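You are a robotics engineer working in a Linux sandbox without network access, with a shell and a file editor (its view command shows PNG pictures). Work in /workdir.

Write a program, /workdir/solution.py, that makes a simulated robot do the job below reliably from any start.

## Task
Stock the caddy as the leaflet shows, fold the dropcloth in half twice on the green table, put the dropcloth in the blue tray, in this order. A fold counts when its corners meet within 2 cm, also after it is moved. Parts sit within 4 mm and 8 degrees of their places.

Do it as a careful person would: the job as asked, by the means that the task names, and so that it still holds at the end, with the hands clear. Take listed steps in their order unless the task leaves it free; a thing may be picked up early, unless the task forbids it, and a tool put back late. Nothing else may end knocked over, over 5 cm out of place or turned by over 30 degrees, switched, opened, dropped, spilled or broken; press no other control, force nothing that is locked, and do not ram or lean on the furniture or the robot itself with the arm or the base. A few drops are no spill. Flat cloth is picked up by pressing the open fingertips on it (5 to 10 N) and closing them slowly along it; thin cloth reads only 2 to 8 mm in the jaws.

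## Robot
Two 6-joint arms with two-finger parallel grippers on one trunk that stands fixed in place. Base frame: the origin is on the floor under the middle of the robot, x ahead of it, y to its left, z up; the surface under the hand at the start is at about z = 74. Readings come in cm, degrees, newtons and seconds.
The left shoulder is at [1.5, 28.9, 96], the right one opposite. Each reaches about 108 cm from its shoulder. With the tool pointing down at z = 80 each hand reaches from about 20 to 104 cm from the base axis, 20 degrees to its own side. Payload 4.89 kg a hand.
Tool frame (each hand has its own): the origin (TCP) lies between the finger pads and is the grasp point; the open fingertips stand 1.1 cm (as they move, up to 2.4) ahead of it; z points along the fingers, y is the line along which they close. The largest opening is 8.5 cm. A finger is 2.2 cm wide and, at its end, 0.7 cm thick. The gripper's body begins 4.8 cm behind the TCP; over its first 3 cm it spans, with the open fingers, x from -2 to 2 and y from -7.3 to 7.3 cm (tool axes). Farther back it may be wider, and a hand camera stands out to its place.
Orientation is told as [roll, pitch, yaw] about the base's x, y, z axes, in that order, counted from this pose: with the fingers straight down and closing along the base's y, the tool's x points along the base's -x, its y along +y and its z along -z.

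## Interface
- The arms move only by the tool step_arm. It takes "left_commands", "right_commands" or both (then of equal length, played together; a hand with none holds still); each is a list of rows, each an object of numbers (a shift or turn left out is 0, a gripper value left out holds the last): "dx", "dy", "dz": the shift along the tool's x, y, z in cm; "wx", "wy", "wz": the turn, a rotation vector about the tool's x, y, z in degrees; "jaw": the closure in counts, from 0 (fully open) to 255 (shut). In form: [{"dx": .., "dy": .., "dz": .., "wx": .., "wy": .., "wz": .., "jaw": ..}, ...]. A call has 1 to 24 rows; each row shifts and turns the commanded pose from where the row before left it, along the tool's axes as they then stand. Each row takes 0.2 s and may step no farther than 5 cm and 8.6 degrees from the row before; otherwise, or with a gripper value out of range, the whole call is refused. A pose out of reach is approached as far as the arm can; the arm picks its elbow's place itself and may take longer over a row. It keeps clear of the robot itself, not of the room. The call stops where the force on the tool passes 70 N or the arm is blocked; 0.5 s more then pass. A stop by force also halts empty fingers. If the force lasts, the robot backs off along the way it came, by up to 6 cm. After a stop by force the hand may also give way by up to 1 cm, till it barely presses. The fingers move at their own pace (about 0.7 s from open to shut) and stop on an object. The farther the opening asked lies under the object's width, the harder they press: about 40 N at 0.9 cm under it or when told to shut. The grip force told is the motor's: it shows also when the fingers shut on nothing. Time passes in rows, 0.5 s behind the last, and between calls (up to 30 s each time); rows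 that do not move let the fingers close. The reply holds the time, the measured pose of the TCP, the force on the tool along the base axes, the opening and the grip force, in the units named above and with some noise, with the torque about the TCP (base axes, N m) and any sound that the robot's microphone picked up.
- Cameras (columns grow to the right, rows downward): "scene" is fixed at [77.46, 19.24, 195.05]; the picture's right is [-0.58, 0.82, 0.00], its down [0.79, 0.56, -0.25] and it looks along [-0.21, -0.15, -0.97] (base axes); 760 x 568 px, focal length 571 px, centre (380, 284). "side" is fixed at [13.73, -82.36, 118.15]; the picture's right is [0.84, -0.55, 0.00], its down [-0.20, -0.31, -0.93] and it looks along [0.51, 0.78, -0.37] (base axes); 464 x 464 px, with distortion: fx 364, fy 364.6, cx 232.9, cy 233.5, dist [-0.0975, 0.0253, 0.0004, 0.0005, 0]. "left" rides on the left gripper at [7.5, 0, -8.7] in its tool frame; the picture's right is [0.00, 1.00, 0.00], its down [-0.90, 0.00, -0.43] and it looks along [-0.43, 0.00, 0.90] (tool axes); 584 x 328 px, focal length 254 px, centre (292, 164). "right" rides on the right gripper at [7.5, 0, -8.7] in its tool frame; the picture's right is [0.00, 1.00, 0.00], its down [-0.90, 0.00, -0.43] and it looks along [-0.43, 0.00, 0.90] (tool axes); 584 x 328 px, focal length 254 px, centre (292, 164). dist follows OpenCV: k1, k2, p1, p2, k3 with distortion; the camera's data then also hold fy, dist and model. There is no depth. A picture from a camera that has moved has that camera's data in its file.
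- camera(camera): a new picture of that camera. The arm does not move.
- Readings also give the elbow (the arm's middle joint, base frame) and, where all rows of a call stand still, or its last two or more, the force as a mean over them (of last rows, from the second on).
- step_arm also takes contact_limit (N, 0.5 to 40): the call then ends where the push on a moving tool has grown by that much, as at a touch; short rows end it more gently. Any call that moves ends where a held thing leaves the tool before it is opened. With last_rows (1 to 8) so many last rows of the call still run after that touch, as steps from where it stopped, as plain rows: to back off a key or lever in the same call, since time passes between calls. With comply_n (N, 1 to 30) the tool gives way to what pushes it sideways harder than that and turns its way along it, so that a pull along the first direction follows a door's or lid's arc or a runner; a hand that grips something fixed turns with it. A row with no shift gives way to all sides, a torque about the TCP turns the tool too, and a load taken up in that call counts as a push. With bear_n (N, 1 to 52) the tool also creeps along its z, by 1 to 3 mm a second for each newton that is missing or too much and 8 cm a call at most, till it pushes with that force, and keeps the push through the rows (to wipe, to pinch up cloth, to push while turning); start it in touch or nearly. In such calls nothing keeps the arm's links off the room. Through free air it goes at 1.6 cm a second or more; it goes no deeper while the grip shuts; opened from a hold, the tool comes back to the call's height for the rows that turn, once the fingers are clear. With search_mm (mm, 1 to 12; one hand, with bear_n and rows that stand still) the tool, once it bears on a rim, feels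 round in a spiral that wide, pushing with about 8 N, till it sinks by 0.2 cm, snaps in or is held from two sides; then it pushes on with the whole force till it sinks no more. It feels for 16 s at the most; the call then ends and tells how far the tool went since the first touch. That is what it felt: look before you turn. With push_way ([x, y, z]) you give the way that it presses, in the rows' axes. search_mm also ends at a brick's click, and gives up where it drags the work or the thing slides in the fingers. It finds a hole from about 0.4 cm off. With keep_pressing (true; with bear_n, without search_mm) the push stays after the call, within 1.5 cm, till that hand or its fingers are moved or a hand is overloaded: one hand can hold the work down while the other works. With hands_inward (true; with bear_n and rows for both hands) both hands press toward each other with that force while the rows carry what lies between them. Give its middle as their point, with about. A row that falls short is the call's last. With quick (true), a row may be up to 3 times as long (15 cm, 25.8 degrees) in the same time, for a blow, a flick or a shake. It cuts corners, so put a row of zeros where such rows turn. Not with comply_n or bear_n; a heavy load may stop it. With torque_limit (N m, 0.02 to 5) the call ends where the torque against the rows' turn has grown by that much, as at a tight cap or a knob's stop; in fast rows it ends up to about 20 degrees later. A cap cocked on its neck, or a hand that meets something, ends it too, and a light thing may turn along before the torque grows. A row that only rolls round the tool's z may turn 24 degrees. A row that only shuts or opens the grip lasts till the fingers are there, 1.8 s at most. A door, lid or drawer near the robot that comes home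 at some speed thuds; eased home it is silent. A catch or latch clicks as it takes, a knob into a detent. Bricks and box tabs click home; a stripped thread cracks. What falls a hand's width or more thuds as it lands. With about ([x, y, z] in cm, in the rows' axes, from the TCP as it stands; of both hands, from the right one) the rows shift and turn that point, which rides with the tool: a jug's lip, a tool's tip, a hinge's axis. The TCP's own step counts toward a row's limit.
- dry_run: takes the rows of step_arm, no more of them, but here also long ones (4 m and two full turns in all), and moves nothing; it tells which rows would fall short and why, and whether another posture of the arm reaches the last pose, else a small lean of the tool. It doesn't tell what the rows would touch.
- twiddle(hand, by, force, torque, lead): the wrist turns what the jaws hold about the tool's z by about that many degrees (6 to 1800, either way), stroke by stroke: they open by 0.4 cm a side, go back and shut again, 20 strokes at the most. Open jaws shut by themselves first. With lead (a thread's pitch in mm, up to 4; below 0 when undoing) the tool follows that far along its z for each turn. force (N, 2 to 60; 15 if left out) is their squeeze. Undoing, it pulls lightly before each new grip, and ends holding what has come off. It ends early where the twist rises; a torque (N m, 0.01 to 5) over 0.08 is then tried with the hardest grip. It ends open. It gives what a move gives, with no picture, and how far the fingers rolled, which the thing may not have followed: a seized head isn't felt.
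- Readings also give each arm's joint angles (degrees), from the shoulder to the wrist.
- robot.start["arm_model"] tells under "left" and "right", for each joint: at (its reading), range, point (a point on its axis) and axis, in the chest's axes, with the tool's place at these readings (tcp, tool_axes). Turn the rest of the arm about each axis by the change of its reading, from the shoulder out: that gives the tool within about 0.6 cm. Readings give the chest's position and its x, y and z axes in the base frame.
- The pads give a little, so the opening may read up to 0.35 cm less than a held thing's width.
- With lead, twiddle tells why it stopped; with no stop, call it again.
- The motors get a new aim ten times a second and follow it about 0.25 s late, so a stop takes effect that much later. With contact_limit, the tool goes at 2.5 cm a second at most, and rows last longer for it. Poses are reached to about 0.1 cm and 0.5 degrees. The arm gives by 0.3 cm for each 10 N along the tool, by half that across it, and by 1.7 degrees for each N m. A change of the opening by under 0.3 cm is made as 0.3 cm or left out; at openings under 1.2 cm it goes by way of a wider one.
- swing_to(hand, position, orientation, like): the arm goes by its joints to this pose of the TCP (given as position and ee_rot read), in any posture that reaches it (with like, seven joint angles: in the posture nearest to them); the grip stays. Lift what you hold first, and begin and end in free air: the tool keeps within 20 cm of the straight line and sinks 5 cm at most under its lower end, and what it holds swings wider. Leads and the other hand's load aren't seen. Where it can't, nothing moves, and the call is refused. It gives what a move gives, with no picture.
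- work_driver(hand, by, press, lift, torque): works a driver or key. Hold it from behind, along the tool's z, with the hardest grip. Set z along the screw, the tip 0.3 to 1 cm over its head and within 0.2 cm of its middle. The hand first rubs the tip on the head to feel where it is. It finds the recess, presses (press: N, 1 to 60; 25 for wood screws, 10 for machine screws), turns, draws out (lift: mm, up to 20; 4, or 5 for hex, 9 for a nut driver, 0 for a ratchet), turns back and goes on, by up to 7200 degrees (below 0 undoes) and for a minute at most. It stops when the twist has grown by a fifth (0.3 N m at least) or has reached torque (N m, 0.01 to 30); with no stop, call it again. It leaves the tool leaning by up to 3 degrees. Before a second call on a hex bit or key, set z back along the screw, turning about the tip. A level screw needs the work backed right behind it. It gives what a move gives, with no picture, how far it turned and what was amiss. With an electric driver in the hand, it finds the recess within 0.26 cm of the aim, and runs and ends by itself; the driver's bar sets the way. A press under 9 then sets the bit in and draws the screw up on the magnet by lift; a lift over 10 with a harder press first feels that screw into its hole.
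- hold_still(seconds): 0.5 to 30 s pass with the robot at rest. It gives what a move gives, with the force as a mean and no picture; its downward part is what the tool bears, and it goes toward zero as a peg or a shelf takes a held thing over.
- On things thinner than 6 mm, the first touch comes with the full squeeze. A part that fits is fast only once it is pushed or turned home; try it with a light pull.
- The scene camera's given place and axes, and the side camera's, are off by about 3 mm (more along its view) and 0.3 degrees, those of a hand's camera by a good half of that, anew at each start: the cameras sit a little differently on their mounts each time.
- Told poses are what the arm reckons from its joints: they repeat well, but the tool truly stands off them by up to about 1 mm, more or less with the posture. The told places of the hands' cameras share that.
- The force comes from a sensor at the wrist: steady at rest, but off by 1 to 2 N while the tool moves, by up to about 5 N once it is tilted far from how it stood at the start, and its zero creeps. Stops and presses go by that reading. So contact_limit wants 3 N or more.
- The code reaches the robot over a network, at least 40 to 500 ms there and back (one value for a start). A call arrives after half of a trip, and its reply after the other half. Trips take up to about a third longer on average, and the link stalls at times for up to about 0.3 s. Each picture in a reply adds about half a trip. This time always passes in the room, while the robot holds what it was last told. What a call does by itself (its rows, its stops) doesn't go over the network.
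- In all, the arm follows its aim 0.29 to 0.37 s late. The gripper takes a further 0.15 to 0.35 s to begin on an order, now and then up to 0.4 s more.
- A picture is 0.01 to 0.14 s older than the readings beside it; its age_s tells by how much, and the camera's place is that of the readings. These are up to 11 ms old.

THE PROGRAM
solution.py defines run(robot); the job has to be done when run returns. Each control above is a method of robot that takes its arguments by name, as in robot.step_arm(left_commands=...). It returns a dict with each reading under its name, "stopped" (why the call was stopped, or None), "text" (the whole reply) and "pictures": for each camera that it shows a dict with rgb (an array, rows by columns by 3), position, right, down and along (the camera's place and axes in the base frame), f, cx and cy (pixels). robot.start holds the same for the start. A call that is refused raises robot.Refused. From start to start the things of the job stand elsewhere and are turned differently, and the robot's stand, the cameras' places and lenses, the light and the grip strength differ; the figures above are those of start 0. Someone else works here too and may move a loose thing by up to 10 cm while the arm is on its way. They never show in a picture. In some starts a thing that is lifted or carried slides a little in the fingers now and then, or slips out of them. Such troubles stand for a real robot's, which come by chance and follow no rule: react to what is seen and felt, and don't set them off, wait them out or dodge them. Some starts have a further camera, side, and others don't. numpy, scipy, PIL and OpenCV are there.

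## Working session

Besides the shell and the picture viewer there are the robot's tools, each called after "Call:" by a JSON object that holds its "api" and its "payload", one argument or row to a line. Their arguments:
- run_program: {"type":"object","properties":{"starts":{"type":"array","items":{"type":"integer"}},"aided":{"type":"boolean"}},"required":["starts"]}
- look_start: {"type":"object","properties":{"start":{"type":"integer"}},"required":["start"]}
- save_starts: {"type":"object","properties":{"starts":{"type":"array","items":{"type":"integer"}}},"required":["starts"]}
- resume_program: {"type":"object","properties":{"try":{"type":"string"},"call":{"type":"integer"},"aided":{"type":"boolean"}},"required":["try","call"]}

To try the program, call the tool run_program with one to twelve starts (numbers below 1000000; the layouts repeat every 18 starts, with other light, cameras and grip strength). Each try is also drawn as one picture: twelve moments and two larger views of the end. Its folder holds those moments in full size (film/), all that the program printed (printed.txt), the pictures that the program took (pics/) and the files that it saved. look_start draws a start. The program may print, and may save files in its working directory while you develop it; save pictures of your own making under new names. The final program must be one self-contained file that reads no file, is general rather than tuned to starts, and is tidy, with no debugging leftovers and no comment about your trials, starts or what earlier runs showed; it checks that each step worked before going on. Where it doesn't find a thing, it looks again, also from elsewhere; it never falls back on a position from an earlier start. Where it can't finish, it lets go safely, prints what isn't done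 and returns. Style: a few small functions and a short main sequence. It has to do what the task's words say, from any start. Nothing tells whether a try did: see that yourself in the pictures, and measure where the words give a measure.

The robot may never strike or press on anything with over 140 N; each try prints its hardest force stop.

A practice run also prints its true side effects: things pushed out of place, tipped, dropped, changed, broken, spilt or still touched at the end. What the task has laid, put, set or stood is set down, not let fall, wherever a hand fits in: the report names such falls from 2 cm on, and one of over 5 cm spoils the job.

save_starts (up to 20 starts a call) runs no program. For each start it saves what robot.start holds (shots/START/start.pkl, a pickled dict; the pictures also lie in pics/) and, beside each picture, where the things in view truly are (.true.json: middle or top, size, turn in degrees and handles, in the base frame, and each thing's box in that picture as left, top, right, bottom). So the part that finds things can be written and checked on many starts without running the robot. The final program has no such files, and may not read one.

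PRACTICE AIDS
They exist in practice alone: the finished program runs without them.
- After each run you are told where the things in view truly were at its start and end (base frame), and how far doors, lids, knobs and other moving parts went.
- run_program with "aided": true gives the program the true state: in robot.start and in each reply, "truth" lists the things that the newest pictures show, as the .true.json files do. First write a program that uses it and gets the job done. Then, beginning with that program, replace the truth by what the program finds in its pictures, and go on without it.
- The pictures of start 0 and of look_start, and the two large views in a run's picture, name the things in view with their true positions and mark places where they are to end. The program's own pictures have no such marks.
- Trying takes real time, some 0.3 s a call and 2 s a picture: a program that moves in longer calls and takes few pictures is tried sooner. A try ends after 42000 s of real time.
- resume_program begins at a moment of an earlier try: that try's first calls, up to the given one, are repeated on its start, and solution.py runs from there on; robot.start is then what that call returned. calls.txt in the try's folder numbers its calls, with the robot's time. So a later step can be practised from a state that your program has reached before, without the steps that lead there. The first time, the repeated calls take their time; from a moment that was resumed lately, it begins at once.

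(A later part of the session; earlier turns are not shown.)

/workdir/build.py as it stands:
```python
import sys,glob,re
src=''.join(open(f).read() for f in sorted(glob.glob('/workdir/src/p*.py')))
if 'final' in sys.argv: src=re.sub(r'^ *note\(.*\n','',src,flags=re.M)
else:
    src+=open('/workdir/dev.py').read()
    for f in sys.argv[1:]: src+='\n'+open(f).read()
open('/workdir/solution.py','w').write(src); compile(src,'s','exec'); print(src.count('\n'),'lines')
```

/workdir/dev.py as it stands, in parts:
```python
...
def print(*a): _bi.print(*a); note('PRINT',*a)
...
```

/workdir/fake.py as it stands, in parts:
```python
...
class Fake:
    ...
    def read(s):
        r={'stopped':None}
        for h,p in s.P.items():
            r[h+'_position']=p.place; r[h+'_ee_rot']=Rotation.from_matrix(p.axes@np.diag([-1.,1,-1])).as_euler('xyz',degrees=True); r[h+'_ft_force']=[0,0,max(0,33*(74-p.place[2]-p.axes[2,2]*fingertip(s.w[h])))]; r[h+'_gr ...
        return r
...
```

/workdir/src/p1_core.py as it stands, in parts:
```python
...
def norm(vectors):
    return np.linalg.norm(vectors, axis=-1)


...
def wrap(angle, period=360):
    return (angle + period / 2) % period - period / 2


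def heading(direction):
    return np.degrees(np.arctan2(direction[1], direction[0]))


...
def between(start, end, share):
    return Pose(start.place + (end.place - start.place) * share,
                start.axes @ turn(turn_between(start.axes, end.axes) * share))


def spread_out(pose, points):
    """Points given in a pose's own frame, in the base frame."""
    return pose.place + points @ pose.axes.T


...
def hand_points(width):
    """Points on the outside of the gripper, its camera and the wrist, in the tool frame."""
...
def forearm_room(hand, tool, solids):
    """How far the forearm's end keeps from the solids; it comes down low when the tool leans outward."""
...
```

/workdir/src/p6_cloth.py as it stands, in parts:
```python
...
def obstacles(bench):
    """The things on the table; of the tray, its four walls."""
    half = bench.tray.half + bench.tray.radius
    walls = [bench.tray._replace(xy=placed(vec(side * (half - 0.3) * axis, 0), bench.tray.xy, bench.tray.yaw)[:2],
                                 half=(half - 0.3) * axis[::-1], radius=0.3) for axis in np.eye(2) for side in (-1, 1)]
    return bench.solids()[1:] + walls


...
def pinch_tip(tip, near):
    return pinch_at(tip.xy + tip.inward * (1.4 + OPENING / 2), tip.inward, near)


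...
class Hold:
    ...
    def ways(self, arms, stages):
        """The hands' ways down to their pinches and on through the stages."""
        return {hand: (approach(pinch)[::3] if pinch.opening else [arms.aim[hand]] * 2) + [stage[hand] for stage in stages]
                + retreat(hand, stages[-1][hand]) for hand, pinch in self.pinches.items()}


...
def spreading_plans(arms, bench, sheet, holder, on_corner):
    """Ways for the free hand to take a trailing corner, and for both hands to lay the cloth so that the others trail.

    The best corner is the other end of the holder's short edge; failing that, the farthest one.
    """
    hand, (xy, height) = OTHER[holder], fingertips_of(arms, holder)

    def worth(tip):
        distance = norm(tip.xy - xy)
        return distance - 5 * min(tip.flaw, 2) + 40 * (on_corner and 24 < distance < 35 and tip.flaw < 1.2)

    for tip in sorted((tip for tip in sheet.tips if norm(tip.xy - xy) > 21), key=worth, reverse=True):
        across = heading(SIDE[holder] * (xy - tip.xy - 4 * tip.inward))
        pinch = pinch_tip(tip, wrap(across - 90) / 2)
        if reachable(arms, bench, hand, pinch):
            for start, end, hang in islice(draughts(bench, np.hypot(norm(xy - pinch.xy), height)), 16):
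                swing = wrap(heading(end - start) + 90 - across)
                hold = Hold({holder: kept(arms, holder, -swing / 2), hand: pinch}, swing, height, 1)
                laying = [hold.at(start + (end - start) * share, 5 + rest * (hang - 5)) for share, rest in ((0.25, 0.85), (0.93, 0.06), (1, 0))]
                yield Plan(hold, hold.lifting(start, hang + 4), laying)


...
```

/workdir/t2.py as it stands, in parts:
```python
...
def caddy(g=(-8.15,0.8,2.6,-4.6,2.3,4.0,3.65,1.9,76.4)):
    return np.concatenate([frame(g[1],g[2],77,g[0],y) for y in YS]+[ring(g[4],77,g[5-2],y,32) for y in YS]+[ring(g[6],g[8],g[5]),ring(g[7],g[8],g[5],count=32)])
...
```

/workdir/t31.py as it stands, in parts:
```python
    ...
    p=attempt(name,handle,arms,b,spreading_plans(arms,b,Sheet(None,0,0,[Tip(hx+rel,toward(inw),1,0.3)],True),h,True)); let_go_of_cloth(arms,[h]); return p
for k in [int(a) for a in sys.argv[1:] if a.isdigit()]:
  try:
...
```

```bash
cd /workdir && cat > t39.py <<'E'
import sys
src=open('t31.py').read().replace("for k in [int(a)","""_hr=has_room
def has_room(arms,bench,ways):
    outside, solids = hand_points(5), obstacles(bench)
    tools = {hand: [between(*pair, share) for pair in zip([arms.aim[hand]] + way, way) for share in (0.25, 0.5, 0.75, 1)] for hand, way in ways.items()}
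    hands = np.array([[spread_out(tool, outside) for tool in way] for way in tools.values()])
    ok=_hr(arms,bench,ways)
    if not ok:
        g=gap(hands,solids).min(-1); i=np.unravel_index(g.argmin(),g.shape)
        fr=min((forearm_room(hand, tool, solids),hand[0],j) for hand in tools for j,tool in enumerate(tools[hand][3::4]))
        print('   noroom table',round(hands[..., outside[:, 2] < -2, 2].min()-74,1),'gap',g.min().round(1),list(ways)[i[0]],i[1]/4,(list(tools.values())[i[0]][i[1]].place-vec(b.caddy[:2],74)).round(),'fore',round(fr[0],1),fr[1:],'hh',len(hands)>1 and norm(hands[0][:, ::2, None] - hands[1][:, None, ::2]).min().round(1))
    return ok
for k in [int(a)""")
exec(src)
E
python3 t39.py 3 | cut -c1-200
```

```text
LAYOUT 3 [ 39. -33.] lane 38.21308330334235
trail ok 0 time 21 cpu 0.1
stretch ok 0 time 20 cpu 0.2
   noroom table 4.6 gap -4.0 right 8.75 [40. 21.  7.] fore 10.7 ('r', 8) hh 10.2
   noroom table 4.6 gap -3.0 right 8.75 [40. 24.  7.] fore 10.0 ('r', 8) hh 10.2
   noroom table 4.6 gap -1.6 right 8.5 [39. 27.  8.] fore 9.4 ('r', 8) hh 10.2
   noroom table 4.6 gap -2.4 right 9.25 [42. 27. 10.] fore 7.7 ('r', 8) hh 10.2
   noroom table 4.6 gap -1.1 right 8.75 [42. 30.  7.] fore 7.0 ('r', 8) hh 10.2
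   noroom table 4.6 gap -1.3 right 8.5 [43. 30.  8.] fore 5.3 ('r', 8) hh 10.2
   noroom table 4.6 gap -1.9 right 8.75 [37. 21.  7.] fore 12.8 ('r', 0) hh 10.2
   noroom table 4.6 gap -1.0 right 8.75 [37. 24.  7.] fore 12.8 ('r', 0) hh 10.2
   noroom table 4.6 gap -0.9 right 8.75 [37. 27.  7.] fore 12.2 ('r', 8) hh 10.2
   noroom table 4.6 gap -2.2 right 8.75 [39. 24.  7.] fore 11.1 ('r', 8) hh 10.2
   noroom table 4.6 gap -1.2 right 8.75 [39. 27.  7.] fore 10.5 ('r', 8) hh 10.2
   noroom table 4.6 gap -0.2 right 8.5 [38. 30.  8.] fore 9.8 ('r', 8) hh 10.2
   noroom table 4.6 gap -2.0 right 9.25 [41. 28. 10.] fore 8.7 ('r', 8) hh 10.2
   noroom table 4.6 gap -0.6 right 8.5 [40. 30.  8.] fore 8.1 ('r', 8) hh 10.2
   noroom table 4.6 gap -0.8 right 8.75 [34. 21.  7.] fore 12.8 ('r', 0) hh 10.2
   noroom table 4.6 gap 0.2 right 8.75 [34. 24.  7.] fore 12.8 ('r', 0) hh 10.2
flat FAILED there is no room to handle the cloth 0 []
Traceback (most recent call last):
  File "<string>", line 38, in <module>
  File "<string>", line 19, in step
  File "<string>", line 7, in attempt
  File "/workdir/src/p6_cloth.py", line 255, in handle
    raise Setback("there is no room to handle the cloth")
Setback: there is no room to handle the cloth
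 []
```

```bash
cd /workdir && sed -i 's/in islice(draughts(bench, np.hypot(norm(xy - pinch.xy), height)), 16):/in draughts(bench, np.hypot(norm(xy - pinch.xy), height)):/' src/p6_cloth.py && (python3 t31.py 3 9 10 11 12 13 14 15 16 17 2>&1 | grep -v '^ \|^\[\[\|ok 0' | cut -c1-170) & cd /workdir && sleep 1 && (python3 t31.py 0 1 2 3 4 5 6 7 8 9 10 11 12 13 14 15 16 17 long 2>&1 | grep -v '^ \|^\[\[\|ok 0' | cut -c1-170) > /tmp/long.txt; wait; echo ----; cat /tmp/long.txt
```

```text
LAYOUT 3 [ 39. -33.] lane 38.21308330334235
LAYOUT 9 [ 49. -38.] lane 39.457899509478025
LAYOUT 10 [ 54. -38.] lane 37.08589635733703
LAYOUT 11 [ 44. -33.] lane 41.0
LAYOUT 12 [ 54. -48.] lane 41.0
LAYOUT 13 [ 39. -48.] lane 41.0
LAYOUT 14 [ 49. -33.] lane 41.0
LAYOUT 15 [ 39. -48.] lane 39.98778158824801
LAYOUT 16 [ 44. -38.] lane 41.0
LAYOUT 17 [ 44. -33.] lane 41.0
----
LAYOUT 0 [ 44. -28.] lane 37.93251392062898
flat FAILED there is no room to handle the cloth 1 [('r', 0, [48.0, 31.0, 89.0], [51.0, 55.0, 45.0, 100.0, 90.0, 175.0])]
attempt(name,handle,arms,b,spreading_plans(arms,b,Sheet(None,0,0,[Tip(hx+rel,toward(inw),1,0.3)],True),h,True)); let_go_of_cloth(arms,[h]); return p
Setback: there is no room to handle the cloth
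LAYOUT 1 [ 54. -23.] lane 41.0
flat FAILED there is no room to handle the cloth 1 [('r', 0, [58.0, 39.0, 89.0], [47.0, 85.0, 2.0, 63.0, 86.0, 155.0])]
attempt(name,handle,arms,b,spreading_plans(arms,b,Sheet(None,0,0,[Tip(hx+rel,toward(inw),1,0.3)],True),h,True)); let_go_of_cloth(arms,[h]); return p
Setback: there is no room to handle the cloth
LAYOUT 2 [ 34. -23.] lane 39.033426214062466
flat FAILED there is no room to handle the cloth 1 [('r', 0, [38.0, 37.0, 89.0], [58.0, 51.0, 49.0, 101.0, 88.0, 175.0])]
attempt(name,handle,arms,b,spreading_plans(arms,b,Sheet(None,0,0,[Tip(hx+rel,toward(inw),1,0.3)],True),h,True)); let_go_of_cloth(arms,[h]); return p
Setback: there is no room to handle the cloth
LAYOUT 3 [ 39. -33.] lane 38.21308330334235
flat FAILED there is no room to handle the cloth 1 [('r', 0, [43.0, 27.0, 89.0], [52.0, 45.0, 65.0, 109.0, 90.0, 175.0])]
attempt(name,handle,arms,b,spreading_plans(arms,b,Sheet(None,0,0,[Tip(hx+rel,toward(inw),1,0.3)],True),h,True)); let_go_of_cloth(arms,[h]); return p
Setback: there is no room to handle the cloth
LAYOUT 4 [ 39. -28.] lane 41.0
flat FAILED there is no room to handle the cloth 1 [('r', 0, [43.0, 34.0, 89.0], [55.0, 56.0, 44.0, 100.0, 90.0, 175.0])]
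attempt(name,handle,arms,b,spreading_plans(arms,b,Sheet(None,0,0,[Tip(hx+rel,toward(inw),1,0.3)],True),h,True)); let_go_of_cloth(arms,[h]); return p
Setback: there is no room to handle the cloth
LAYOUT 5 [ 39. -38.] lane 41.0
flat FAILED there is no room to handle the cloth 1 [('r', 0, [43.0, 24.0, 89.0], [51.0, 42.0, 70.0, 112.0, 90.0, 175.0])]
attempt(name,handle,arms,b,spreading_plans(arms,b,Sheet(None,0,0,[Tip(hx+rel,toward(inw),1,0.3)],True),h,True)); let_go_of_cloth(arms,[h]); return p
Setback: there is no room to handle the cloth
LAYOUT 6 [ 54. -33.] lane 40.43178336785375
flat FAILED there is no room to handle the cloth 1 [('r', 0, [58.0, 29.0, 89.0], [45.0, 63.0, 31.0, 93.0, 90.0, 175.0])]
attempt(name,handle,arms,b,spreading_plans(arms,b,Sheet(None,0,0,[Tip(hx+rel,toward(inw),1,0.3)],True),h,True)); let_go_of_cloth(arms,[h]); return p
Setback: there is no room to handle the cloth
LAYOUT 7 [ 39. -33.] lane 39.735896357337026
flat FAILED there is no room to handle the cloth 1 [('r', 0, [43.0, 28.0, 89.0], [52.0, 47.0, 61.0, 108.0, 90.0, 175.0])]
attempt(name,handle,arms,b,spreading_plans(arms,b,Sheet(None,0,0,[Tip(hx+rel,toward(inw),1,0.3)],True),h,True)); let_go_of_cloth(arms,[h]); return p
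Setback: there is no room to handle the cloth
LAYOUT 8 [ 49. -33.] lane 40.55443645407991
flat FAILED there is no room to handle the cloth 1 [('r', 0, [53.0, 29.0, 89.0], [47.0, 56.0, 43.0, 99.0, 90.0, 175.0])]
attempt(name,handle,arms,b,spreading_plans(arms,b,Sheet(None,0,0,[Tip(hx+rel,toward(inw),1,0.3)],True),h,True)); let_go_of_cloth(arms,[h]); return p
Setback: there is no room to handle the cloth
LAYOUT 9 [ 49. -38.] lane 39.457899509478025
flat FAILED there is no room to handle the cloth 1 [('r', 0, [53.0, 23.0, 89.0], [44.0, 48.0, 59.0, 107.0, 90.0, 175.0])]
attempt(name,handle,arms,b,spreading_plans(arms,b,Sheet(None,0,0,[Tip(hx+rel,toward(inw),1,0.3)],True),h,True)); let_go_of_cloth(arms,[h]); return p
Setback: there is no room to handle the cloth
LAYOUT 10 [ 54. -38.] lane 37.08589635733703
flat FAILED there is no room to handle the cloth 0 []
attempt(name,handle,arms,b,spreading_plans(arms,b,Sheet(None,0,0,[Tip(hx+rel,toward(inw),1,0.3)],True),h,True)); let_go_of_cloth(arms,[h]); return p
Setback: there is no room to handle the cloth
LAYOUT 11 [ 44. -33.] lane 41.0
flat FAILED there is no room to handle the cloth 1 [('r', 0, [48.0, 29.0, 89.0], [50.0, 52.0, 51.0, 103.0, 90.0, 175.0])]
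attempt(name,handle,arms,b,spreading_plans(arms,b,Sheet(None,0,0,[Tip(hx+rel,toward(inw),1,0.3)],True),h,True)); let_go_of_cloth(arms,[h]); return p
Setback: there is no room to handle the cloth
LAYOUT 12 [ 54. -48.] lane 41.0
LAYOUT 13 [ 39. -48.] lane 41.0
flat FAILED there is no room to handle the cloth 1 [('r', 0, [43.0, 14.0, 89.0], [45.0, 31.0, 88.0, 119.0, 90.0, 175.0])]
attempt(name,handle,arms,b,spreading_plans(arms,b,Sheet(None,0,0,[Tip(hx+rel,toward(inw),1,0.3)],True),h,True)); let_go_of_cloth(arms,[h]); return p
Setback: there is no room to handle the cloth
LAYOUT 14 [ 49. -33.] lane 41.0
flat FAILED there is no room to handle the cloth 1 [('r', 0, [53.0, 29.0, 89.0], [48.0, 57.0, 42.0, 99.0, 90.0, 175.0])]
attempt(name,handle,arms,b,spreading_plans(arms,b,Sheet(None,0,0,[Tip(hx+rel,toward(inw),1,0.3)],True),h,True)); let_go_of_cloth(arms,[h]); return p
Setback: there is no room to handle the cloth
LAYOUT 15 [ 39. -48.] lane 39.98778158824801
flat FAILED there is no room to handle the cloth 1 [('r', 0, [43.0, 13.0, 89.0], [45.0, 30.0, 90.0, 120.0, 90.0, 175.0])]
attempt(name,handle,arms,b,spreading_plans(arms,b,Sheet(None,0,0,[Tip(hx+rel,toward(inw),1,0.3)],True),h,True)); let_go_of_cloth(arms,[h]); return p
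Setback: there is no room to handle the cloth
LAYOUT 16 [ 44. -38.] lane 41.0
flat FAILED there is no room to handle the cloth 1 [('r', 0, [48.0, 24.0, 89.0], [48.0, 45.0, 63.0, 109.0, 90.0, 175.0])]
attempt(name,handle,arms,b,spreading_plans(arms,b,Sheet(None,0,0,[Tip(hx+rel,toward(inw),1,0.3)],True),h,True)); let_go_of_cloth(arms,[h]); return p
Setback: there is no room to handle the cloth
LAYOUT 17 [ 44. -33.] lane 41.0
flat FAILED there is no room to handle the cloth 1 [('r', 0, [48.0, 29.0, 89.0], [50.0, 52.0, 51.0, 103.0, 90.0, 175.0])]
attempt(name,handle,arms,b,spreading_plans(arms,b,Sheet(None,0,0,[Tip(hx+rel,toward(inw),1,0.3)],True),h,True)); let_go_of_cloth(arms,[h]); return p
Setback: there is no room to handle the cloth
```

```bash
cd /workdir && python3 - <<'E'
s=open('src/p6_cloth.py').read()
s=s.replace('''    for tip in sorted((tip for tip in sheet.tips if norm(tip.xy - xy) > 21), key=worth, reverse=True):
        across = heading(SIDE[holder] * (xy - tip.xy - 4 * tip.inward))
        pinch = pinch_tip(tip, wrap(across - 90) / 2)
''','''    tips = sorted((tip for tip in sheet.tips if norm(tip.xy - xy) > 21), key=worth, reverse=True)
    for tip, flip in product(tips, (0, 180)):
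        across = heading(SIDE[holder] * (xy - tip.xy - 4 * tip.inward))
        pinch = pinch_tip(tip, wrap(across - 90) / 2 + flip)
''')
open('src/p6_cloth.py','w').write(s)
E
(python3 t31.py 0 1 2 3 4 5 6 7 8 long 2>&1 | grep -v '^ \|^\[\[\|ok 0' | cut -c1-170) > /tmp/l1.txt &  (python3 t31.py 9 10 11 12 13 14 15 16 17 long 2>&1 | grep -v '^ \|^\[\[\|ok 0' | cut -c1-170) > /tmp/long.txt; wait; cat /tmp/l1.txt /tmp/long.txt
```

```text
LAYOUT 0 [ 44. -28.] lane 37.93251392062898
flat ok 1 time 23 cpu 0.5
LAYOUT 1 [ 54. -23.] lane 41.0
flat FAILED there is no room to handle the cloth 2 [('r', 0, [58.0, 39.0, 89.0], [47.0, 85.0, 2.0, 63.0, 86.0, 155.0]), ('r', 0, [58.0, 39.0, 89.0], [46.0, 75.0, 2.0, 57.
attempt(name,handle,arms,b,spreading_plans(arms,b,Sheet(None,0,0,[Tip(hx+rel,toward(inw),1,0.3)],True),h,True)); let_go_of_cloth(arms,[h]); return p
Setback: there is no room to handle the cloth
LAYOUT 2 [ 34. -23.] lane 39.033426214062466
flat ok 1 time 23 cpu 0.4
LAYOUT 3 [ 39. -33.] lane 38.21308330334235
flat ok 1 time 22 cpu 1.7
LAYOUT 4 [ 39. -28.] lane 41.0
flat ok 1 time 23 cpu 0.4
LAYOUT 5 [ 39. -38.] lane 41.0
flat ok 1 time 23 cpu 0.4
LAYOUT 6 [ 54. -33.] lane 40.43178336785375
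flat ok 1 time 23 cpu 0.7
fold1 ok 1 time 20 cpu 0.3
LAYOUT 7 [ 39. -33.] lane 39.735896357337026
flat ok 1 time 23 cpu 0.6
LAYOUT 8 [ 49. -33.] lane 40.55443645407991
flat ok 1 time 23 cpu 0.7
LAYOUT 9 [ 49. -38.] lane 39.457899509478025
flat ok 1 time 23 cpu 0.5
LAYOUT 10 [ 54. -38.] lane 37.08589635733703
flat FAILED there is no room to handle the cloth 0 []
attempt(name,handle,arms,b,spreading_plans(arms,b,Sheet(None,0,0,[Tip(hx+rel,toward(inw),1,0.3)],True),h,True)); let_go_of_cloth(arms,[h]); return p
Setback: there is no room to handle the cloth
LAYOUT 11 [ 44. -33.] lane 41.0
flat ok 1 time 23 cpu 0.5
LAYOUT 12 [ 54. -48.] lane 41.0
LAYOUT 13 [ 39. -48.] lane 41.0
flat ok 1 time 23 cpu 0.4
LAYOUT 14 [ 49. -33.] lane 41.0
flat ok 1 time 23 cpu 0.5
LAYOUT 15 [ 39. -48.] lane 39.98778158824801
flat ok 1 time 23 cpu 0.4
LAYOUT 16 [ 44. -38.] lane 41.0
flat ok 1 time 23 cpu 0.6
LAYOUT 17 [ 44. -33.] lane 41.0
flat ok 1 time 23 cpu 0.3
```

```bash
cd /workdir && python3 build.py xc.py x2.py
```

```text
1709 lines
```

Call:
{"api": "run_program", "payload": {
  "starts": [91,92,93,94,95,96,97,98,101,103,105,107],
  "aided": true
}}

```text
start 91: the program ran to its end; ended at 644 s after 527 calls; force stops 0; side effects: none; picture: runs/017_start91/film.png
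truly, at the start (base frame, cm): sage sample pot middle [69.3, -24.1, 76.9], turned -86.0 degrees; brick sample pot middle [68.1, -12.9, 76.9], turned -115.0 degrees; slate sample pot middle [62.1, -40.6, 76.9], turned 175.0 degrees; trim sample pot middle [54.9, 2.7, 76.9], turned 17.0 degrees; mini roller sleeve middle [75.9, -20.7, 79.0], turned 54.0 degrees; mini roller sleeve middle [82.8, -26.9, 79.0], turned 124.0 degrees; painter tape roll middle [79.8, -11.1, 75.8], turned 84.0 degrees; wall filler bottle middle [68.6, -35.6, 79.0], turned 122.0 degrees; sanding block middle [83.3, -37.2, 77.3], turned -59.0 degrees; dropcloth middle [62.2, 21.6, 76.6], its own corners [[56.7, 23.7, 74.1], [67.2, 9.8, 77.1], [59.6, 19.9, 81.2], [57.9, 36.1, 74.1]], 17% lying open; green table top [75.5, 20.0, 74.0], turned -90.0 degrees; blue tray top [74.7, 66.7, 74.4], turned -86.0 degrees
truly, at the end (base frame, cm): sage sample pot middle [49.3, -13.4, 77.8], turned -86.0 degrees; brick sample pot middle [49.4, -19.9, 77.8], turned -75.0 degrees; slate sample pot middle [49.4, -26.3, 77.8], turned -146.0 degrees; trim sample pot middle [49.4, -32.7, 77.8], turned 57.0 degrees; mini roller sleeve middle [60.8, -13.2, 79.9], turned 54.0 degrees; mini roller sleeve middle [54.9, -13.2, 79.9], turned 123.0 degrees; painter tape roll middle [58.0, -23.1, 76.7], turned 86.0 degrees; wall filler bottle middle [57.9, -23.0, 79.9], turned 121.0 degrees; sanding block middle [57.8, -33.0, 78.2], turned -90.0 degrees; dropcloth middle [65.2, 14.1, 74.7], its own corners [[38.8, 4.5, 73.6], [59.1, 21.1, 75.1], [91.0, 20.2, 74.1], [72.4, -3.1, 74.1]], 46% lying open; green table top [75.5, 20.0, 74.0], turned -90.0 degrees; blue tray top [74.7, 66.7, 74.4], turned -86.0 degrees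; leaflet middle [100.2, -20.0, 97.3], turned -90.0 degrees
opening the cloth: the fingers did not get hold of the cloth
fold1 ! the lower corners do not;

start 92: the program ran to its end; ended at 617 s after 498 calls; force stops 0; side effects: none; picture: runs/017_start92/film.png
truly, at the start (base frame, cm): sage sample pot middle [47.9, -30.3, 76.9], turned -136.0 degrees; brick sample pot middle [49.2, -11.1, 76.9], turned 178.0 degrees; slate sample pot middle [50.1, -38.1, 76.9], turned 96.0 degrees; trim sample pot middle [47.9, -18.2, 76.9], turned -13.0 degrees; mini roller sleeve middle [58.2, -12.5, 79.0], turned -138.0 degrees; mini roller sleeve middle [44.1, 4.2, 79.0], turned 161.0 degrees; painter tape roll middle [63.4, 0.7, 75.8], turned 41.0 degrees; wall filler bottle middle [64.7, -21.7, 79.0], turned -90.0 degrees; sanding block middle [65.2, -38.6, 77.3], turned 66.0 degrees; dropcloth middle [41.0, 19.3, 76.4], its own corners [[37.4, 23.8, 74.1], [37.7, 7.0, 76.5], [43.6, 22.1, 81.9], [46.9, 33.7, 74.1]], 17% lying open; green table top [55.5, 20.0, 74.0], turned -90.0 degrees; blue tray top [51.0, 58.6, 74.4], turned -110.0 degrees; leaflet middle [79.4, -19.5, 97.3], turned -90.0 degrees; paint caddy middle [34.0, -23.0, 77.0], turned -90.0 degrees
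truly, at the end (base frame, cm): sage sample pot middle [29.3, -13.4, 77.8], turned -136.0 degrees; brick sample pot middle [29.4, -19.9, 77.8], turned -173.0 degrees; slate sample pot middle [29.4, -26.1, 77.8], turned 56.0 degrees; trim sample pot middle [29.3, -32.6, 77.8], turned -47.0 degrees; mini roller sleeve middle [40.7, -13.2, 79.9], turned -138.0 degrees; mini roller sleeve middle [34.9, -13.2, 79.9], turned 159.0 degrees; painter tape roll middle [37.9, -22.9, 76.7], turned 83.0 degrees; wall filler bottle middle [37.9, -22.9, 79.9], turned -89.0 degrees; sanding block middle [37.9, -32.9, 78.2], turned 90.0 degrees; dropcloth middle [48.3, 15.9, 76.5], its own corners [[40.0, 17.5, 77.4], [46.2, 3.1, 74.1], [54.5, 14.2, 77.3], [61.1, 19.3, 74.4]], 19% lying open; green table top [55.5, 20.0, 74.0], turned -90.0 degrees; blue tray top [51.0, 58.6, 74.4], turned -110.0 degrees; blue tray middle [51.0, 58.6, 76.0], turned -110.0 degrees; leaflet middle [80.5, -19.4, 97.3], turned -92.0 degrees
open ! there is no room to hand; open ! there is no room to hand;

start 93: the program ran to its end; ended at 618 s after 520 calls; force stops 0; side effects: none; picture: runs/017_start93/film.png
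truly, at the start (base frame, cm): sage sample pot middle [43.9, -10.1, 76.9], turned -172.0 degrees; brick sample pot middle [51.7, -8.0, 76.9], turned 162.0 degrees; slate sample pot middle [51.2, -50.6, 76.9], turned -97.0 degrees; trim sample pot middle [55.5, -19.9, 76.9], turned -89.0 degrees; mini roller sleeve middle [67.9, -4.2, 79.0], turned 74.0 degrees; mini roller sleeve middle [63.5, -38.8, 79.0], turned 173.0 degrees; painter tape roll middle [66.4, -25.4, 75.8], turned 130.0 degrees; wall filler bottle middle [51.9, -42.7, 79.0], turned 169.0 degrees; sanding block middle [61.1, -45.8, 77.3], turned 67.0 degrees; dropcloth middle [45.1, 10.8, 76.8], its own corners [[39.8, 13.1, 74.1], [50.9, -0.1, 77.1], [41.6, 10.2, 80.8], [40.6, 24.3, 74.1]], 15% lying open; green table top [60.5, 10.0, 74.0], turned -90.0 degrees; blue tray top [57.8, 43.5, 74.4], turned -95.0 degrees; leaflet middle [85.2, -30.0, 97.3], turned -90.0 degrees; blue tray middle [57.8, 43.5, 76.0], turned -95.0 degrees; paint caddy middle [39.0, -33.0, 77.0], turned -90.0 degrees
truly, at the end (base frame, cm): sage sample pot middle [34.4, -23.4, 77.8], turned -173.0 degrees; brick sample pot middle [34.4, -29.8, 77.8], turned -158.0 degrees; slate sample pot middle [34.4, -36.2, 77.8], turned -137.0 degrees; trim sample pot middle [34.5, -42.6, 77.8], turned -49.0 degrees; mini roller sleeve middle [45.8, -23.3, 79.9], turned 74.0 degrees; mini roller sleeve middle [40.0, -23.2, 79.9], turned 167.0 degrees; painter tape roll middle [43.1, -33.1, 76.7], turned 135.0 degrees; wall filler bottle middle [43.0, -33.0, 79.9], turned 169.0 degrees; sanding block middle [42.8, -43.0, 78.2], turned 90.0 degrees; dropcloth middle [62.4, 8.0, 74.3], its own corners [[80.6, 1.2, 74.4], [43.4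, -14.4, 74.1], [34.4, 19.4, 74.1], [76.3, 26.4, 74.9]], 83% lying open; green table top [60.5, 10.0, 74.0], turned -90.0 degrees; blue tray top [57.8, 43.5, 74.4], turned -95.0 degrees; blue tray middle [57.8, 43.5, 76.0], turned -95.0 degrees
open ! there is no room to hand;

start 94: the program ran to its end; ended at 716 s after 537 calls; force stops 0; side effects: none; picture: runs/017_start94/film.png
truly, at the start (base frame, cm): sage sample pot middle [55.9, -41.2, 76.9], turned 38.0 degrees; brick sample pot middle [55.1, -27.1, 76.9], turned -128.0 degrees; slate sample pot middle [45.4, -47.2, 76.9], turned -136.0 degrees; trim sample pot middle [50.7, -0.5, 77.0], turned 97.0 degrees; mini roller sleeve middle [53.3, -18.8, 79.0], turned 82.0 degrees; mini roller sleeve middle [65.1, -37.8, 79.0], turned 99.0 degrees; painter tape roll middle [69.2, -6.0, 75.8], turned 137.0 degrees; wall filler bottle middle [71.3, -24.0, 79.0], turned -5.0 degrees; sanding block middle [72.5, -36.1, 77.3], turned -26.0 degrees; dropcloth middle [54.5, 12.5, 76.6], its own corners [[50.1, 16.3, 74.1], [51.8, 0.8, 74.0], [51.4, 13.8, 81.2], [55.1, 27.3, 74.1]], 15% lying open; blue tray top [52.3, 53.8, 74.4], turned -92.0 degrees; leaflet middle [85.6, -24.9, 97.3], turned -90.0 degrees; paint caddy middle [39.0, -28.0, 77.0], turned -90.0 degrees
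truly, at the end (base frame, cm): sage sample pot middle [34.3, -18.4, 77.8], turned 38.0 degrees; brick sample pot middle [34.3, -24.8, 77.8], turned -88.0 degrees; slate sample pot middle [34.3, -31.2, 77.8], turned -96.0 degrees; trim sample pot middle [34.5, -37.6, 77.8], turned 137.0 degrees; mini roller sleeve middle [45.7, -18.2, 79.9], turned 82.0 degrees; mini roller sleeve middle [39.9, -18.2, 79.9], turned 101.0 degrees; painter tape roll middle [43.1, -27.9, 76.7], turned 99.0 degrees; wall filler bottle middle [42.9, -28.0, 79.9], turned -5.0 degrees; sanding block middle [42.7, -37.9, 78.2], turned -90.0 degrees; dropcloth middle [53.9, 16.0, 75.8], its own corners [[68.7, 31.5, 76.5], [47.8, 3.7, 74.9], [60.8, 9.9, 77.2], [48.1, 10.5, 76.9]], 22% lying open; green table top [60.5, 15.0, 74.0], turned -90.0 degrees; blue tray top [52.3, 53.8, 74.4], turned -92.0 degrees; blue tray middle [52.3, 53.8, 76.0], turned -92.0 degrees
opening the cloth: the fingers did not get hold of the cloth
open ! stopped in row 7 (left h; open ! there is no room to hand;

start 95: the program ran to its end; ended at 660 s after 475 calls; force stops 1, the hardest at 79 N; side effects: none; picture: runs/017_start95/film.png
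truly, at the start (base frame, cm): sage sample pot middle [54.3, -43.7, 76.9], turned -60.0 degrees; brick sample pot middle [49.9, -19.4, 76.9], turned -24.0 degrees; slate sample pot middle [54.1, -52.4, 76.9], turned -120.0 degrees; trim sample pot middle [54.1, -32.0, 76.9], turned -66.0 degrees; mini roller sleeve middle [61.5, -49.2, 79.0], turned -62.0 degrees; mini roller sleeve middle [71.8, -45.0, 79.0], turned -177.0 degrees; painter tape roll middle [65.8, -6.6, 75.8], turned 95.0 degrees; wall filler bottle middle [63.8, -35.5, 79.0], turned -98.0 degrees; sanding block middle [63.4, -54.8, 77.3], turned -92.0 degrees; dropcloth middle [51.5, 9.8, 76.6], its own corners [[45.7, 11.3, 74.1], [58.4, -1.3, 76.8], [50.4, 14.7, 81.8], [47.2, 24.0, 74.1]], 17% lying open; green table top [60.5, 5.0, 74.0], turned -90.0 degrees; blue tray top [48.2, 49.1, 74.4], turned -101.0 degrees; paint caddy middle [39.0, -38.0, 77.0], turned -90.0 degrees; leaflet middle [85.2, -35.0, 97.3], turned -90.0 degrees
truly, at the end (base frame, cm): sage sample pot middle [34.4, -28.5, 77.8], turned -61.0 degrees; brick sample pot middle [34.5, -34.8, 77.8], turned 12.0 degrees; slate sample pot middle [34.5, -41.1, 77.8], turned -159.0 degrees; trim sample pot middle [34.5, -47.7, 77.8], turned -105.0 degrees; mini roller sleeve middle [40.0, -28.2, 79.9], turned -62.0 degrees; mini roller sleeve middle [45.7, -28.2, 79.9], turned -176.0 degrees; painter tape roll middle [43.1, -37.8, 76.7], turned 61.0 degrees; wall filler bottle middle [43.0, -38.0, 79.9], turned -98.0 degrees; sanding block middle [42.9, -48.0, 78.2], turned -90.0 degrees; dropcloth middle [44.6, 5.5, 74.5], its own corners [[43.3, 10.8, 76.6], [44.0, 17.7, 75.0], [36.8, 18.4, 74.1], [36.6, 11.8, 75.0]],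 25% lying open; green table top [60.5, 5.0, 74.0], turned -90.0 degrees; blue tray top [48.2, 49.1, 74.4], turned -101.0 degrees; leaflet middle [85.2, -35.0, 97.3], turned -90.0 degrees
F1 6.8; F2 10.3;

start 96: the program ran to its end; ended at 644 s after 495 calls; force stops 0; side effects: none; picture: runs/017_start96/film.png
truly, at the start (base frame, cm): sage sample pot middle [79.0, -34.2, 76.9], turned -96.0 degrees; brick sample pot middle [78.4, -3.1, 76.9], turned -39.0 degrees; slate sample pot middle [68.1, -28.6, 76.9], turned 62.0 degrees; trim sample pot middle [81.2, -13.4, 76.9], turned 123.0 degrees; mini roller sleeve middle [69.1, -48.5, 79.0], turned -9.0 degrees; mini roller sleeve middle [67.7, -38.9, 79.0], turned 109.0 degrees; painter tape roll middle [80.8, -24.0, 75.8], turned 98.0 degrees; wall filler bottle middle [86.0, -41.3, 79.0], turned -22.0 degrees; sanding block middle [77.9, -47.1, 77.3], turned -83.0 degrees; dropcloth middle [64.2, 5.4, 76.4], its own corners [[59.7, 8.9, 74.1], [66.9, -7.6, 76.5], [63.9, 8.5, 82.3], [66.5, 20.8, 74.1]], 17% lying open; green table top [75.5, 10.0, 74.0], turned -90.0 degrees; blue tray top [72.7, 48.2, 74.4], turned -84.0 degrees; paint caddy middle [54.0, -33.0, 77.0], turned -90.0 degrees
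truly, at the end (base frame, cm): sage sample pot middle [49.4, -23.4, 77.8], turned -97.0 degrees; brick sample pot middle [49.4, -29.8, 77.8], turned -2.0 degrees; slate sample pot middle [49.4, -36.1, 77.8], turned 27.0 degrees; trim sample pot middle [49.4, -42.6, 77.8], turned 83.0 degrees; mini roller sleeve middle [54.9, -23.2, 79.9], turned -12.0 degrees; mini roller sleeve middle [60.8, -23.1, 79.9], turned 109.0 degrees; painter tape roll middle [58.2, -33.0, 76.7], turned 31.0 degrees; wall filler bottle middle [57.9, -33.0, 79.9], turned -22.0 degrees; sanding block middle [57.8, -42.9, 78.2], turned -90.0 degrees; dropcloth middle [71.2, 9.3, 76.0], its own corners [[82.7, 8.2, 79.0], [74.1, 9.7, 77.3], [55.3, 0.4, 74.1], [74.7, 9.6, 74.1]], 18% lying open; green table top [75.5, 10.0, 74.0], turned -90.0 degrees; blue tray top [72.7, 48.2, 74.4], turned -84.0 degrees; paint caddy middle [54.0, -33.0, 77.0], turned -90.0 degrees
open ! there is no room to hand;

start 97: the program ran to its end; ended at 551 s after 474 calls; force stops 0; side effects: none; picture: runs/017_start97/film.png
truly, at the start (base frame, cm): sage sample pot middle [53.9, -34.7, 76.9], turned -87.0 degrees; brick sample pot middle [47.2, -5.5, 76.9], turned 150.0 degrees; slate sample pot middle [69.9, -31.8, 76.9], turned 130.0 degrees; trim sample pot middle [60.9, -41.4, 76.9], turned -78.0 degrees; mini roller sleeve middle [62.0, -32.3, 79.0], turned -13.0 degrees; mini roller sleeve middle [56.8, -49.6, 79.0], turned 111.0 degrees; painter tape roll middle [70.4, -16.1, 75.8], turned 178.0 degrees; wall filler bottle middle [54.9, -23.3, 79.0], turned 124.0 degrees; sanding block middle [69.8, -45.7, 77.3], turned -129.0 degrees; dropcloth middle [48.6, 9.1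, 76.5], its own corners [[45.1, 13.0, 74.1], [47.5, -2.9, 77.7], [48.5, 14.0, 80.9], [53.7, 24.7, 74.1]], 16% lying open; green table top [60.5, 10.0, 74.0], turned -90.0 degrees; blue tray top [48.4, 49.5, 74.4], turned -73.0 degrees; leaflet middle [84.4, -30.7, 97.3], turned -90.0 degrees; paint caddy middle [39.0, -33.0, 77.0], turned -90.0 degrees
truly, at the end (base frame, cm): sage sample pot middle [34.3, -23.4, 77.8], turned -87.0 degrees; brick sample pot middle [34.4, -29.8, 77.8], turned -173.0 degrees; slate sample pot middle [34.4, -36.2, 77.8], turned 90.0 degrees; trim sample pot middle [34.4, -42.6, 77.8], turned -118.0 degrees; mini roller sleeve middle [45.8, -23.2, 79.9], turned -15.0 degrees; mini roller sleeve middle [39.9, -23.2, 79.9], turned 110.0 degrees; painter tape roll middle [43.1, -32.9, 76.7], turned 140.0 degrees; wall filler bottle middle [43.0, -33.1, 79.9], turned 125.0 degrees; sanding block middle [42.9, -43.1, 78.2], turned -90.0 degrees; dropcloth middle [57.3, 6.5, 75.2], its own corners [[54.8, 17.5, 74.1], [67.7, -1.6, 74.1], [77.0, 8.4, 74.4], [46.6, 12.5, 74.1]], 26% lying open; green table top [60.5, 10.0, 74.0], turned -90.0 degrees; blue tray top [48.4, 49.5, 74.4], turned -73.0 degrees; paint caddy middle [39.0, -33.0, 77.0], turned -90.0 degrees
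open ! there is no room to hand; open ! there is no room to hand;

start 98: the program ran to its end; ended at 628 s after 515 calls; force stops 0; side effects: none; picture: runs/017_start98/film.png
truly, at the start (base frame, cm): sage sample pot middle [63.4, -37.1, 76.9], turned -67.0 degrees; brick sample pot middle [77.5, -9.2, 76.9], turned -4.0 degrees; slate sample pot middle [65.3, -47.1, 76.9], turned 88.0 degrees; trim sample pot middle [62.7, -20.7, 76.9], turned -111.0 degrees; mini roller sleeve middle [66.2, -13.8, 79.0], turned -23.0 degrees; mini roller sleeve middle [78.0, -41.0, 79.0], turned 105.0 degrees; painter tape roll middle [77.5, -27.7, 75.8], turned 72.0 degrees; wall filler bottle middle [71.2, -39.6, 79.0], turned 113.0 degrees; sanding block middle [78.0, -48.0, 77.3], turned -96.0 degrees; dropcloth middle [64.4, 9.6, 76.4], its own corners [[58.7, 11.6, 74.1], [70.2, -2.4, 76.2], [65.1, 10.1, 82.3], [61.6, 25.0, 74.1]], 18% lying open; green table top [70.5, 10.0, 74.0], turned -90.0 degrees; blue tray top [63.5, 52.2, 74.4], turned -113.0 degrees; paint caddy middle [49.0, -33.0, 77.0], turned -90.0 degrees; leaflet middle [95.2, -30.0, 97.3], turned -90.0 degrees
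truly, at the end (base frame, cm): sage sample pot middle [44.4, -23.4, 77.8], turned -67.0 degrees; brick sample pot middle [44.4, -29.8, 77.8], turned 37.0 degrees; slate sample pot middle [44.4, -36.1, 77.8], turned 49.0 degrees; trim sample pot middle [44.5, -42.6, 77.8], turned -151.0 degrees; mini roller sleeve middle [55.7, -23.2, 79.9], turned -22.0 degrees; mini roller sleeve middle [50.0, -23.3, 79.9], turned 105.0 degrees; painter tape roll middle [52.9, -33.1, 76.7], turned 67.0 degrees; wall filler bottle middle [53.0, -33.0, 79.9], turned 114.0 degrees; sanding block middle [52.9, -43.0, 78.2], turned -90.0 degrees; dropcloth middle [55.6, 10.4, 74.2], its own corners [[73.0, 15.7, 75.0], [73.2, 22.4, 75.1], [38.9, 23.4, 74.1], [37.9, 16.0, 74.7]], 50% lying open; green table top [70.5, 10.0, 74.0], turned -90.0 degrees; blue tray top [63.5, 52.2, 74.4], turned -113.0 degrees
F1 7.5;

start 101: the program ran to its end; ended at 755 s after 566 calls; force stops 0; side effects: none; picture: runs/017_start101/film.png
truly, at the start (base frame, cm): sage sample pot middle [70.1, -3.0, 76.9], turned 97.0 degrees; brick sample pot middle [53.9, -14.8, 76.9], turned 37.0 degrees; slate sample pot middle [52.1, -50.8, 76.9], turned 92.0 degrees; trim sample pot middle [62.6, -26.1, 76.9], turned -107.0 degrees; mini roller sleeve middle [58.3, -34.5, 79.0], turned 91.0 degrees; mini roller sleeve middle [72.8, -41.5, 79.0], turned 77.0 degrees; painter tape roll middle [68.0, -13.8, 75.8], turned 154.0 degrees; wall filler bottle middle [71.4, -27.3, 79.0], turned -36.0 degrees; sanding block middle [64.8, -43.9, 77.3], turned -35.0 degrees; dropcloth middle [56.8, 16.4, 76.3], its own corners [[50.5, 17.3, 74.1], [64.1, 4.7, 75.8], [55.6, 21.1, 80.0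], [51.7, 30.9, 74.1]], 19% lying open; green table top [65.5, 10.0, 74.0], turned -90.0 degrees; blue tray top [63.3, 49.6, 74.4], turned -89.0 degrees; leaflet middle [90.2, -30.0, 97.3], turned -90.0 degrees; paint caddy middle [44.0, -33.0, 77.0], turned -90.0 degrees
truly, at the end (base frame, cm): sage sample pot middle [39.3, -23.4, 77.8], turned 96.0 degrees; brick sample pot middle [39.2, -29.9, 77.8], turned 62.0 degrees; slate sample pot middle [39.3, -36.2, 77.8], turned 57.0 degrees; trim sample pot middle [39.4, -42.7, 77.8], turned -147.0 degrees; mini roller sleeve middle [50.6, -23.2, 79.9], turned 91.0 degrees; mini roller sleeve middle [44.8, -23.2, 79.9], turned 76.0 degrees; painter tape roll middle [48.0, -32.8, 76.7], turned -176.0 degrees; wall filler bottle middle [47.8, -33.0, 79.9], turned -36.0 degrees; sanding block middle [47.8, -43.0, 78.2], turned -89.0 degrees; dropcloth middle [76.2, 14.6, 75.3], its own corners [[72.0, -6.0, 74.1], [83.1, 29.5, 78.3], [70.1, 32.3, 74.1], [80.6, -3.3, 74.3]], 37% lying open; green table top [65.5, 10.0, 74.0], turned -90.0 degrees; blue tray top [63.3, 49.6, 74.4], turned -89.0 degrees; leaflet middle [90.2, -30.0, 97.3], turned -90.0 degrees; blue tray middle [63.3, 49.6, 76.0], turned -89.0 degrees
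sample pot: stopped in row 6 (right hand): the held thing left the tool; the commanded pose is now the measured one

start 103: the program ran to its end; ended at 706 s after 565 calls; force stops 0; side effects: none; picture: runs/017_start103/film.png
truly, at the start (base frame, cm): sage sample pot middle [53.7, -51.2, 76.9], turned -55.0 degrees; brick sample pot middle [55.1, -35.7, 76.9], turned 90.0 degrees; slate sample pot middle [55.7, -62.3, 76.9], turned -66.0 degrees; trim sample pot middle [44.4, -24.2, 76.9], turned 35.0 degrees; mini roller sleeve middle [54.8, -44.6, 79.0], turned -90.0 degrees; mini roller sleeve middle [46.3, -65.0, 79.0], turned 6.0 degrees; painter tape roll middle [69.2, -39.9, 75.8], turned 76.0 degrees; wall filler bottle middle [70.1, -55.3, 79.0], turned 140.0 degrees; sanding block middle [62.5, -56.7, 77.3], turned -10.0 degrees; dropcloth middle [46.6, -7.5, 76.5], its own corners [[41.6, -5.0, 74.1], [50.2, -20.0, 76.9], [43.0, -5.8, 80.5], [43.9, 8.2, 74.1]], 16% lying open; green table top [60.5, -5.0, 74.0], turned -90.0 degrees; blue tray top [55.4, 34.7, 74.4], turned -87.0 degrees; paint caddy middle [39.0, -48.0, 77.0], turned -90.0 degrees
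truly, at the end (base frame, cm): sage sample pot middle [34.3, -38.5, 77.8], turned -55.0 degrees; brick sample pot middle [34.5, -44.9, 77.8], turned 129.0 degrees; slate sample pot middle [34.4, -51.3, 77.8], turned -104.0 degrees; trim sample pot middle [34.3, -57.6, 77.8], turned -5.0 degrees; mini roller sleeve middle [45.8, -38.3, 79.9], turned -92.0 degrees; mini roller sleeve middle [39.9, -38.2, 79.9], turned 7.0 degrees; painter tape roll middle [43.0, -48.1, 76.7], turned 75.0 degrees; wall filler bottle middle [42.9, -48.0, 79.9], turned 138.0 degrees; sanding block middle [42.8, -58.0, 78.2], turned -90.0 degrees; dropcloth middle [65.2, -5.8, 75.0], its own corners [[48.8, 9.3, 74.3], [67.8, -25.9, 75.5], [48.8, -21.8, 74.1], [68.6, 13.9, 75.5]], 50% lying open; green table top [60.5, -5.0, 74.0], turned -90.0 degrees; blue tray top [55.4, 34.7, 74.4], turned -87.0 degrees; leaflet middle [85.2, -45.0, 97.3], turned -90.0 degrees; blue tray middle [55.4, 34.7, 76.0], turned -87.0 degrees; paint caddy middle [39.0, -48.0, 77.0], turned -90.0 degrees
tape roll: the fingers did not get hold of it

start 105: the program ran to its end; ended at 681 s after 431 calls; force stops 0; side effects: none; picture: runs/017_start105/film.png
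truly, at the start (base frame, cm): sage sample pot middle [53.5, -52.0, 76.9], turned -102.0 degrees; brick sample pot middle [43.7, -21.4, 76.9], turned 145.0 degrees; slate sample pot middle [58.2, -63.5, 76.9], turned 108.0 degrees; trim sample pot middle [52.5, -41.1, 76.9], turned -87.0 degrees; mini roller sleeve middle [61.7, -52.2, 79.0], turned 19.0 degrees; mini roller sleeve middle [69.6, -44.3, 79.0], turned 167.0 degrees; painter tape roll middle [66.5, -28.0, 75.8], turned -4.0 degrees; wall filler bottle middle [46.2, -30.7, 79.0], turned 15.0 degrees; sanding block middle [68.4, -59.4, 77.3], turned 93.0 degrees; dropcloth middle [53.8, -5.1, 76.3], its own corners [[47.9, -2.6, 74.1], [58.5, -17.2, 76.6], [57.8, 0.0, 80.8], [51.4, 10.1, 74.1]], 18% lying open; green table top [60.5, -5.0, 74.0], turned -90.0 degrees; blue tray top [58.5, 35.7, 74.4], turned -111.0 degrees; paint caddy middle [39.0, -48.0, 77.0], turned -90.0 degrees; leaflet middle [85.2, -45.0, 97.3], turned -90.0 degrees
truly, at the end (base frame, cm): sage sample pot middle [34.4, -38.4, 77.8], turned -101.0 degrees; brick sample pot middle [34.4, -44.8, 77.8], turned -178.0 degrees; slate sample pot middle [34.4, -51.2, 77.8], turned 69.0 degrees; trim sample pot middle [34.5, -57.6, 77.8], turned -127.0 degrees; mini roller sleeve middle [39.9, -38.1, 79.9], turned 19.0 degrees; mini roller sleeve middle [45.8, -38.1, 79.9], turned 167.0 degrees; painter tape roll middle [42.8, -48.0, 76.7], turned 39.0 degrees; wall filler bottle middle [42.9, -47.9, 79.9], turned 14.0 degrees; sanding block middle [42.8, -57.9, 78.2], turned 90.0 degrees; dropcloth middle [52.6, -4.4, 74.6], its own corners [[76.4, -10.2, 74.1], [67.4, 2.2, 75.2], [35.2, 13.6, 74.1], [41.8, -11.0, 74.4]], 45%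 lying open; green table top [60.5, -5.0, 74.0], turned -90.0 degrees; blue tray top [58.5, 35.7, 74.4], turned -111.0 degrees; leaflet middle [85.2, -45.0, 97.3], turned -90.0 degrees
fold1 ! the lower corners do not;

start 107: the program ran to its end; ended at 636 s after 522 calls; force stops 0; side effects: none; picture: runs/017_start107/film.png
truly, at the start (base frame, cm): sage sample pot middle [62.3, -37.1, 76.9], turned -108.0 degrees; brick sample pot middle [59.0, -16.2, 76.9], turned 1.0 degrees; slate sample pot middle [58.0, -47.0, 76.9], turned -56.0 degrees; trim sample pot middle [63.5, -6.4, 76.9], turned -137.0 degrees; mini roller sleeve middle [47.5, -8.3, 79.0], turned -155.0 degrees; mini roller sleeve middle [65.8, -29.8, 79.0], turned 153.0 degrees; painter tape roll middle [75.7, -23.6, 75.8], turned 97.0 degrees; wall filler bottle middle [75.5, -37.7, 79.0], turned 92.0 degrees; sanding block middle [68.0, -46.2, 77.3], turned -106.0 degrees; dropcloth middle [56.8, 5.4, 76.2], its own corners [[51.3, 7.4, 74.1], [59.5, -6.2, 75.8], [61.0, 9.8, 81.5], [53.0, 20.1, 74.1]], 17% lying open; green table top [65.5, 10.0, 74.0], turned -90.0 degrees; blue tray top [65.5, 53.4, 74.4], turned -88.0 degrees; leaflet middle [90.2, -30.0, 97.3], turned -90.0 degrees; paint caddy middle [44.0, -33.0, 77.0], turned -90.0 degrees
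truly, at the end (base frame, cm): sage sample pot middle [39.3, -23.4, 77.8], turned -108.0 degrees; brick sample pot middle [39.4, -29.8, 77.8], turned 37.0 degrees; slate sample pot middle [39.3, -36.2, 77.8], turned -21.0 degrees; trim sample pot middle [39.3, -42.5, 77.8], turned -176.0 degrees; mini roller sleeve middle [50.7, -23.2, 79.9], turned -156.0 degrees; mini roller sleeve middle [45.0, -23.2, 79.9], turned 153.0 degrees; painter tape roll middle [47.9, -32.9, 76.7], turned 65.0 degrees; wall filler bottle middle [47.9, -33.0, 79.9], turned 92.0 degrees; sanding block middle [47.8, -42.9, 78.2], turned -90.0 degrees; dropcloth middle [60.7, 8.0, 76.6], its own corners [[58.6, -5.5, 74.1], [52.5, 11.3, 74.5], [64.0, 4.7, 82.1], [67.6, 22.9, 74.1]], 17% lying open; green table top [65.5, 10.0, 74.0], turned -90.0 degrees; blue tray top [65.5, 53.4, 74.4], turned -88.0 degrees; blue tray middle [65.5, 53.4, 76.0], turned -88.0 degrees
open ! there is no room to hand;
```

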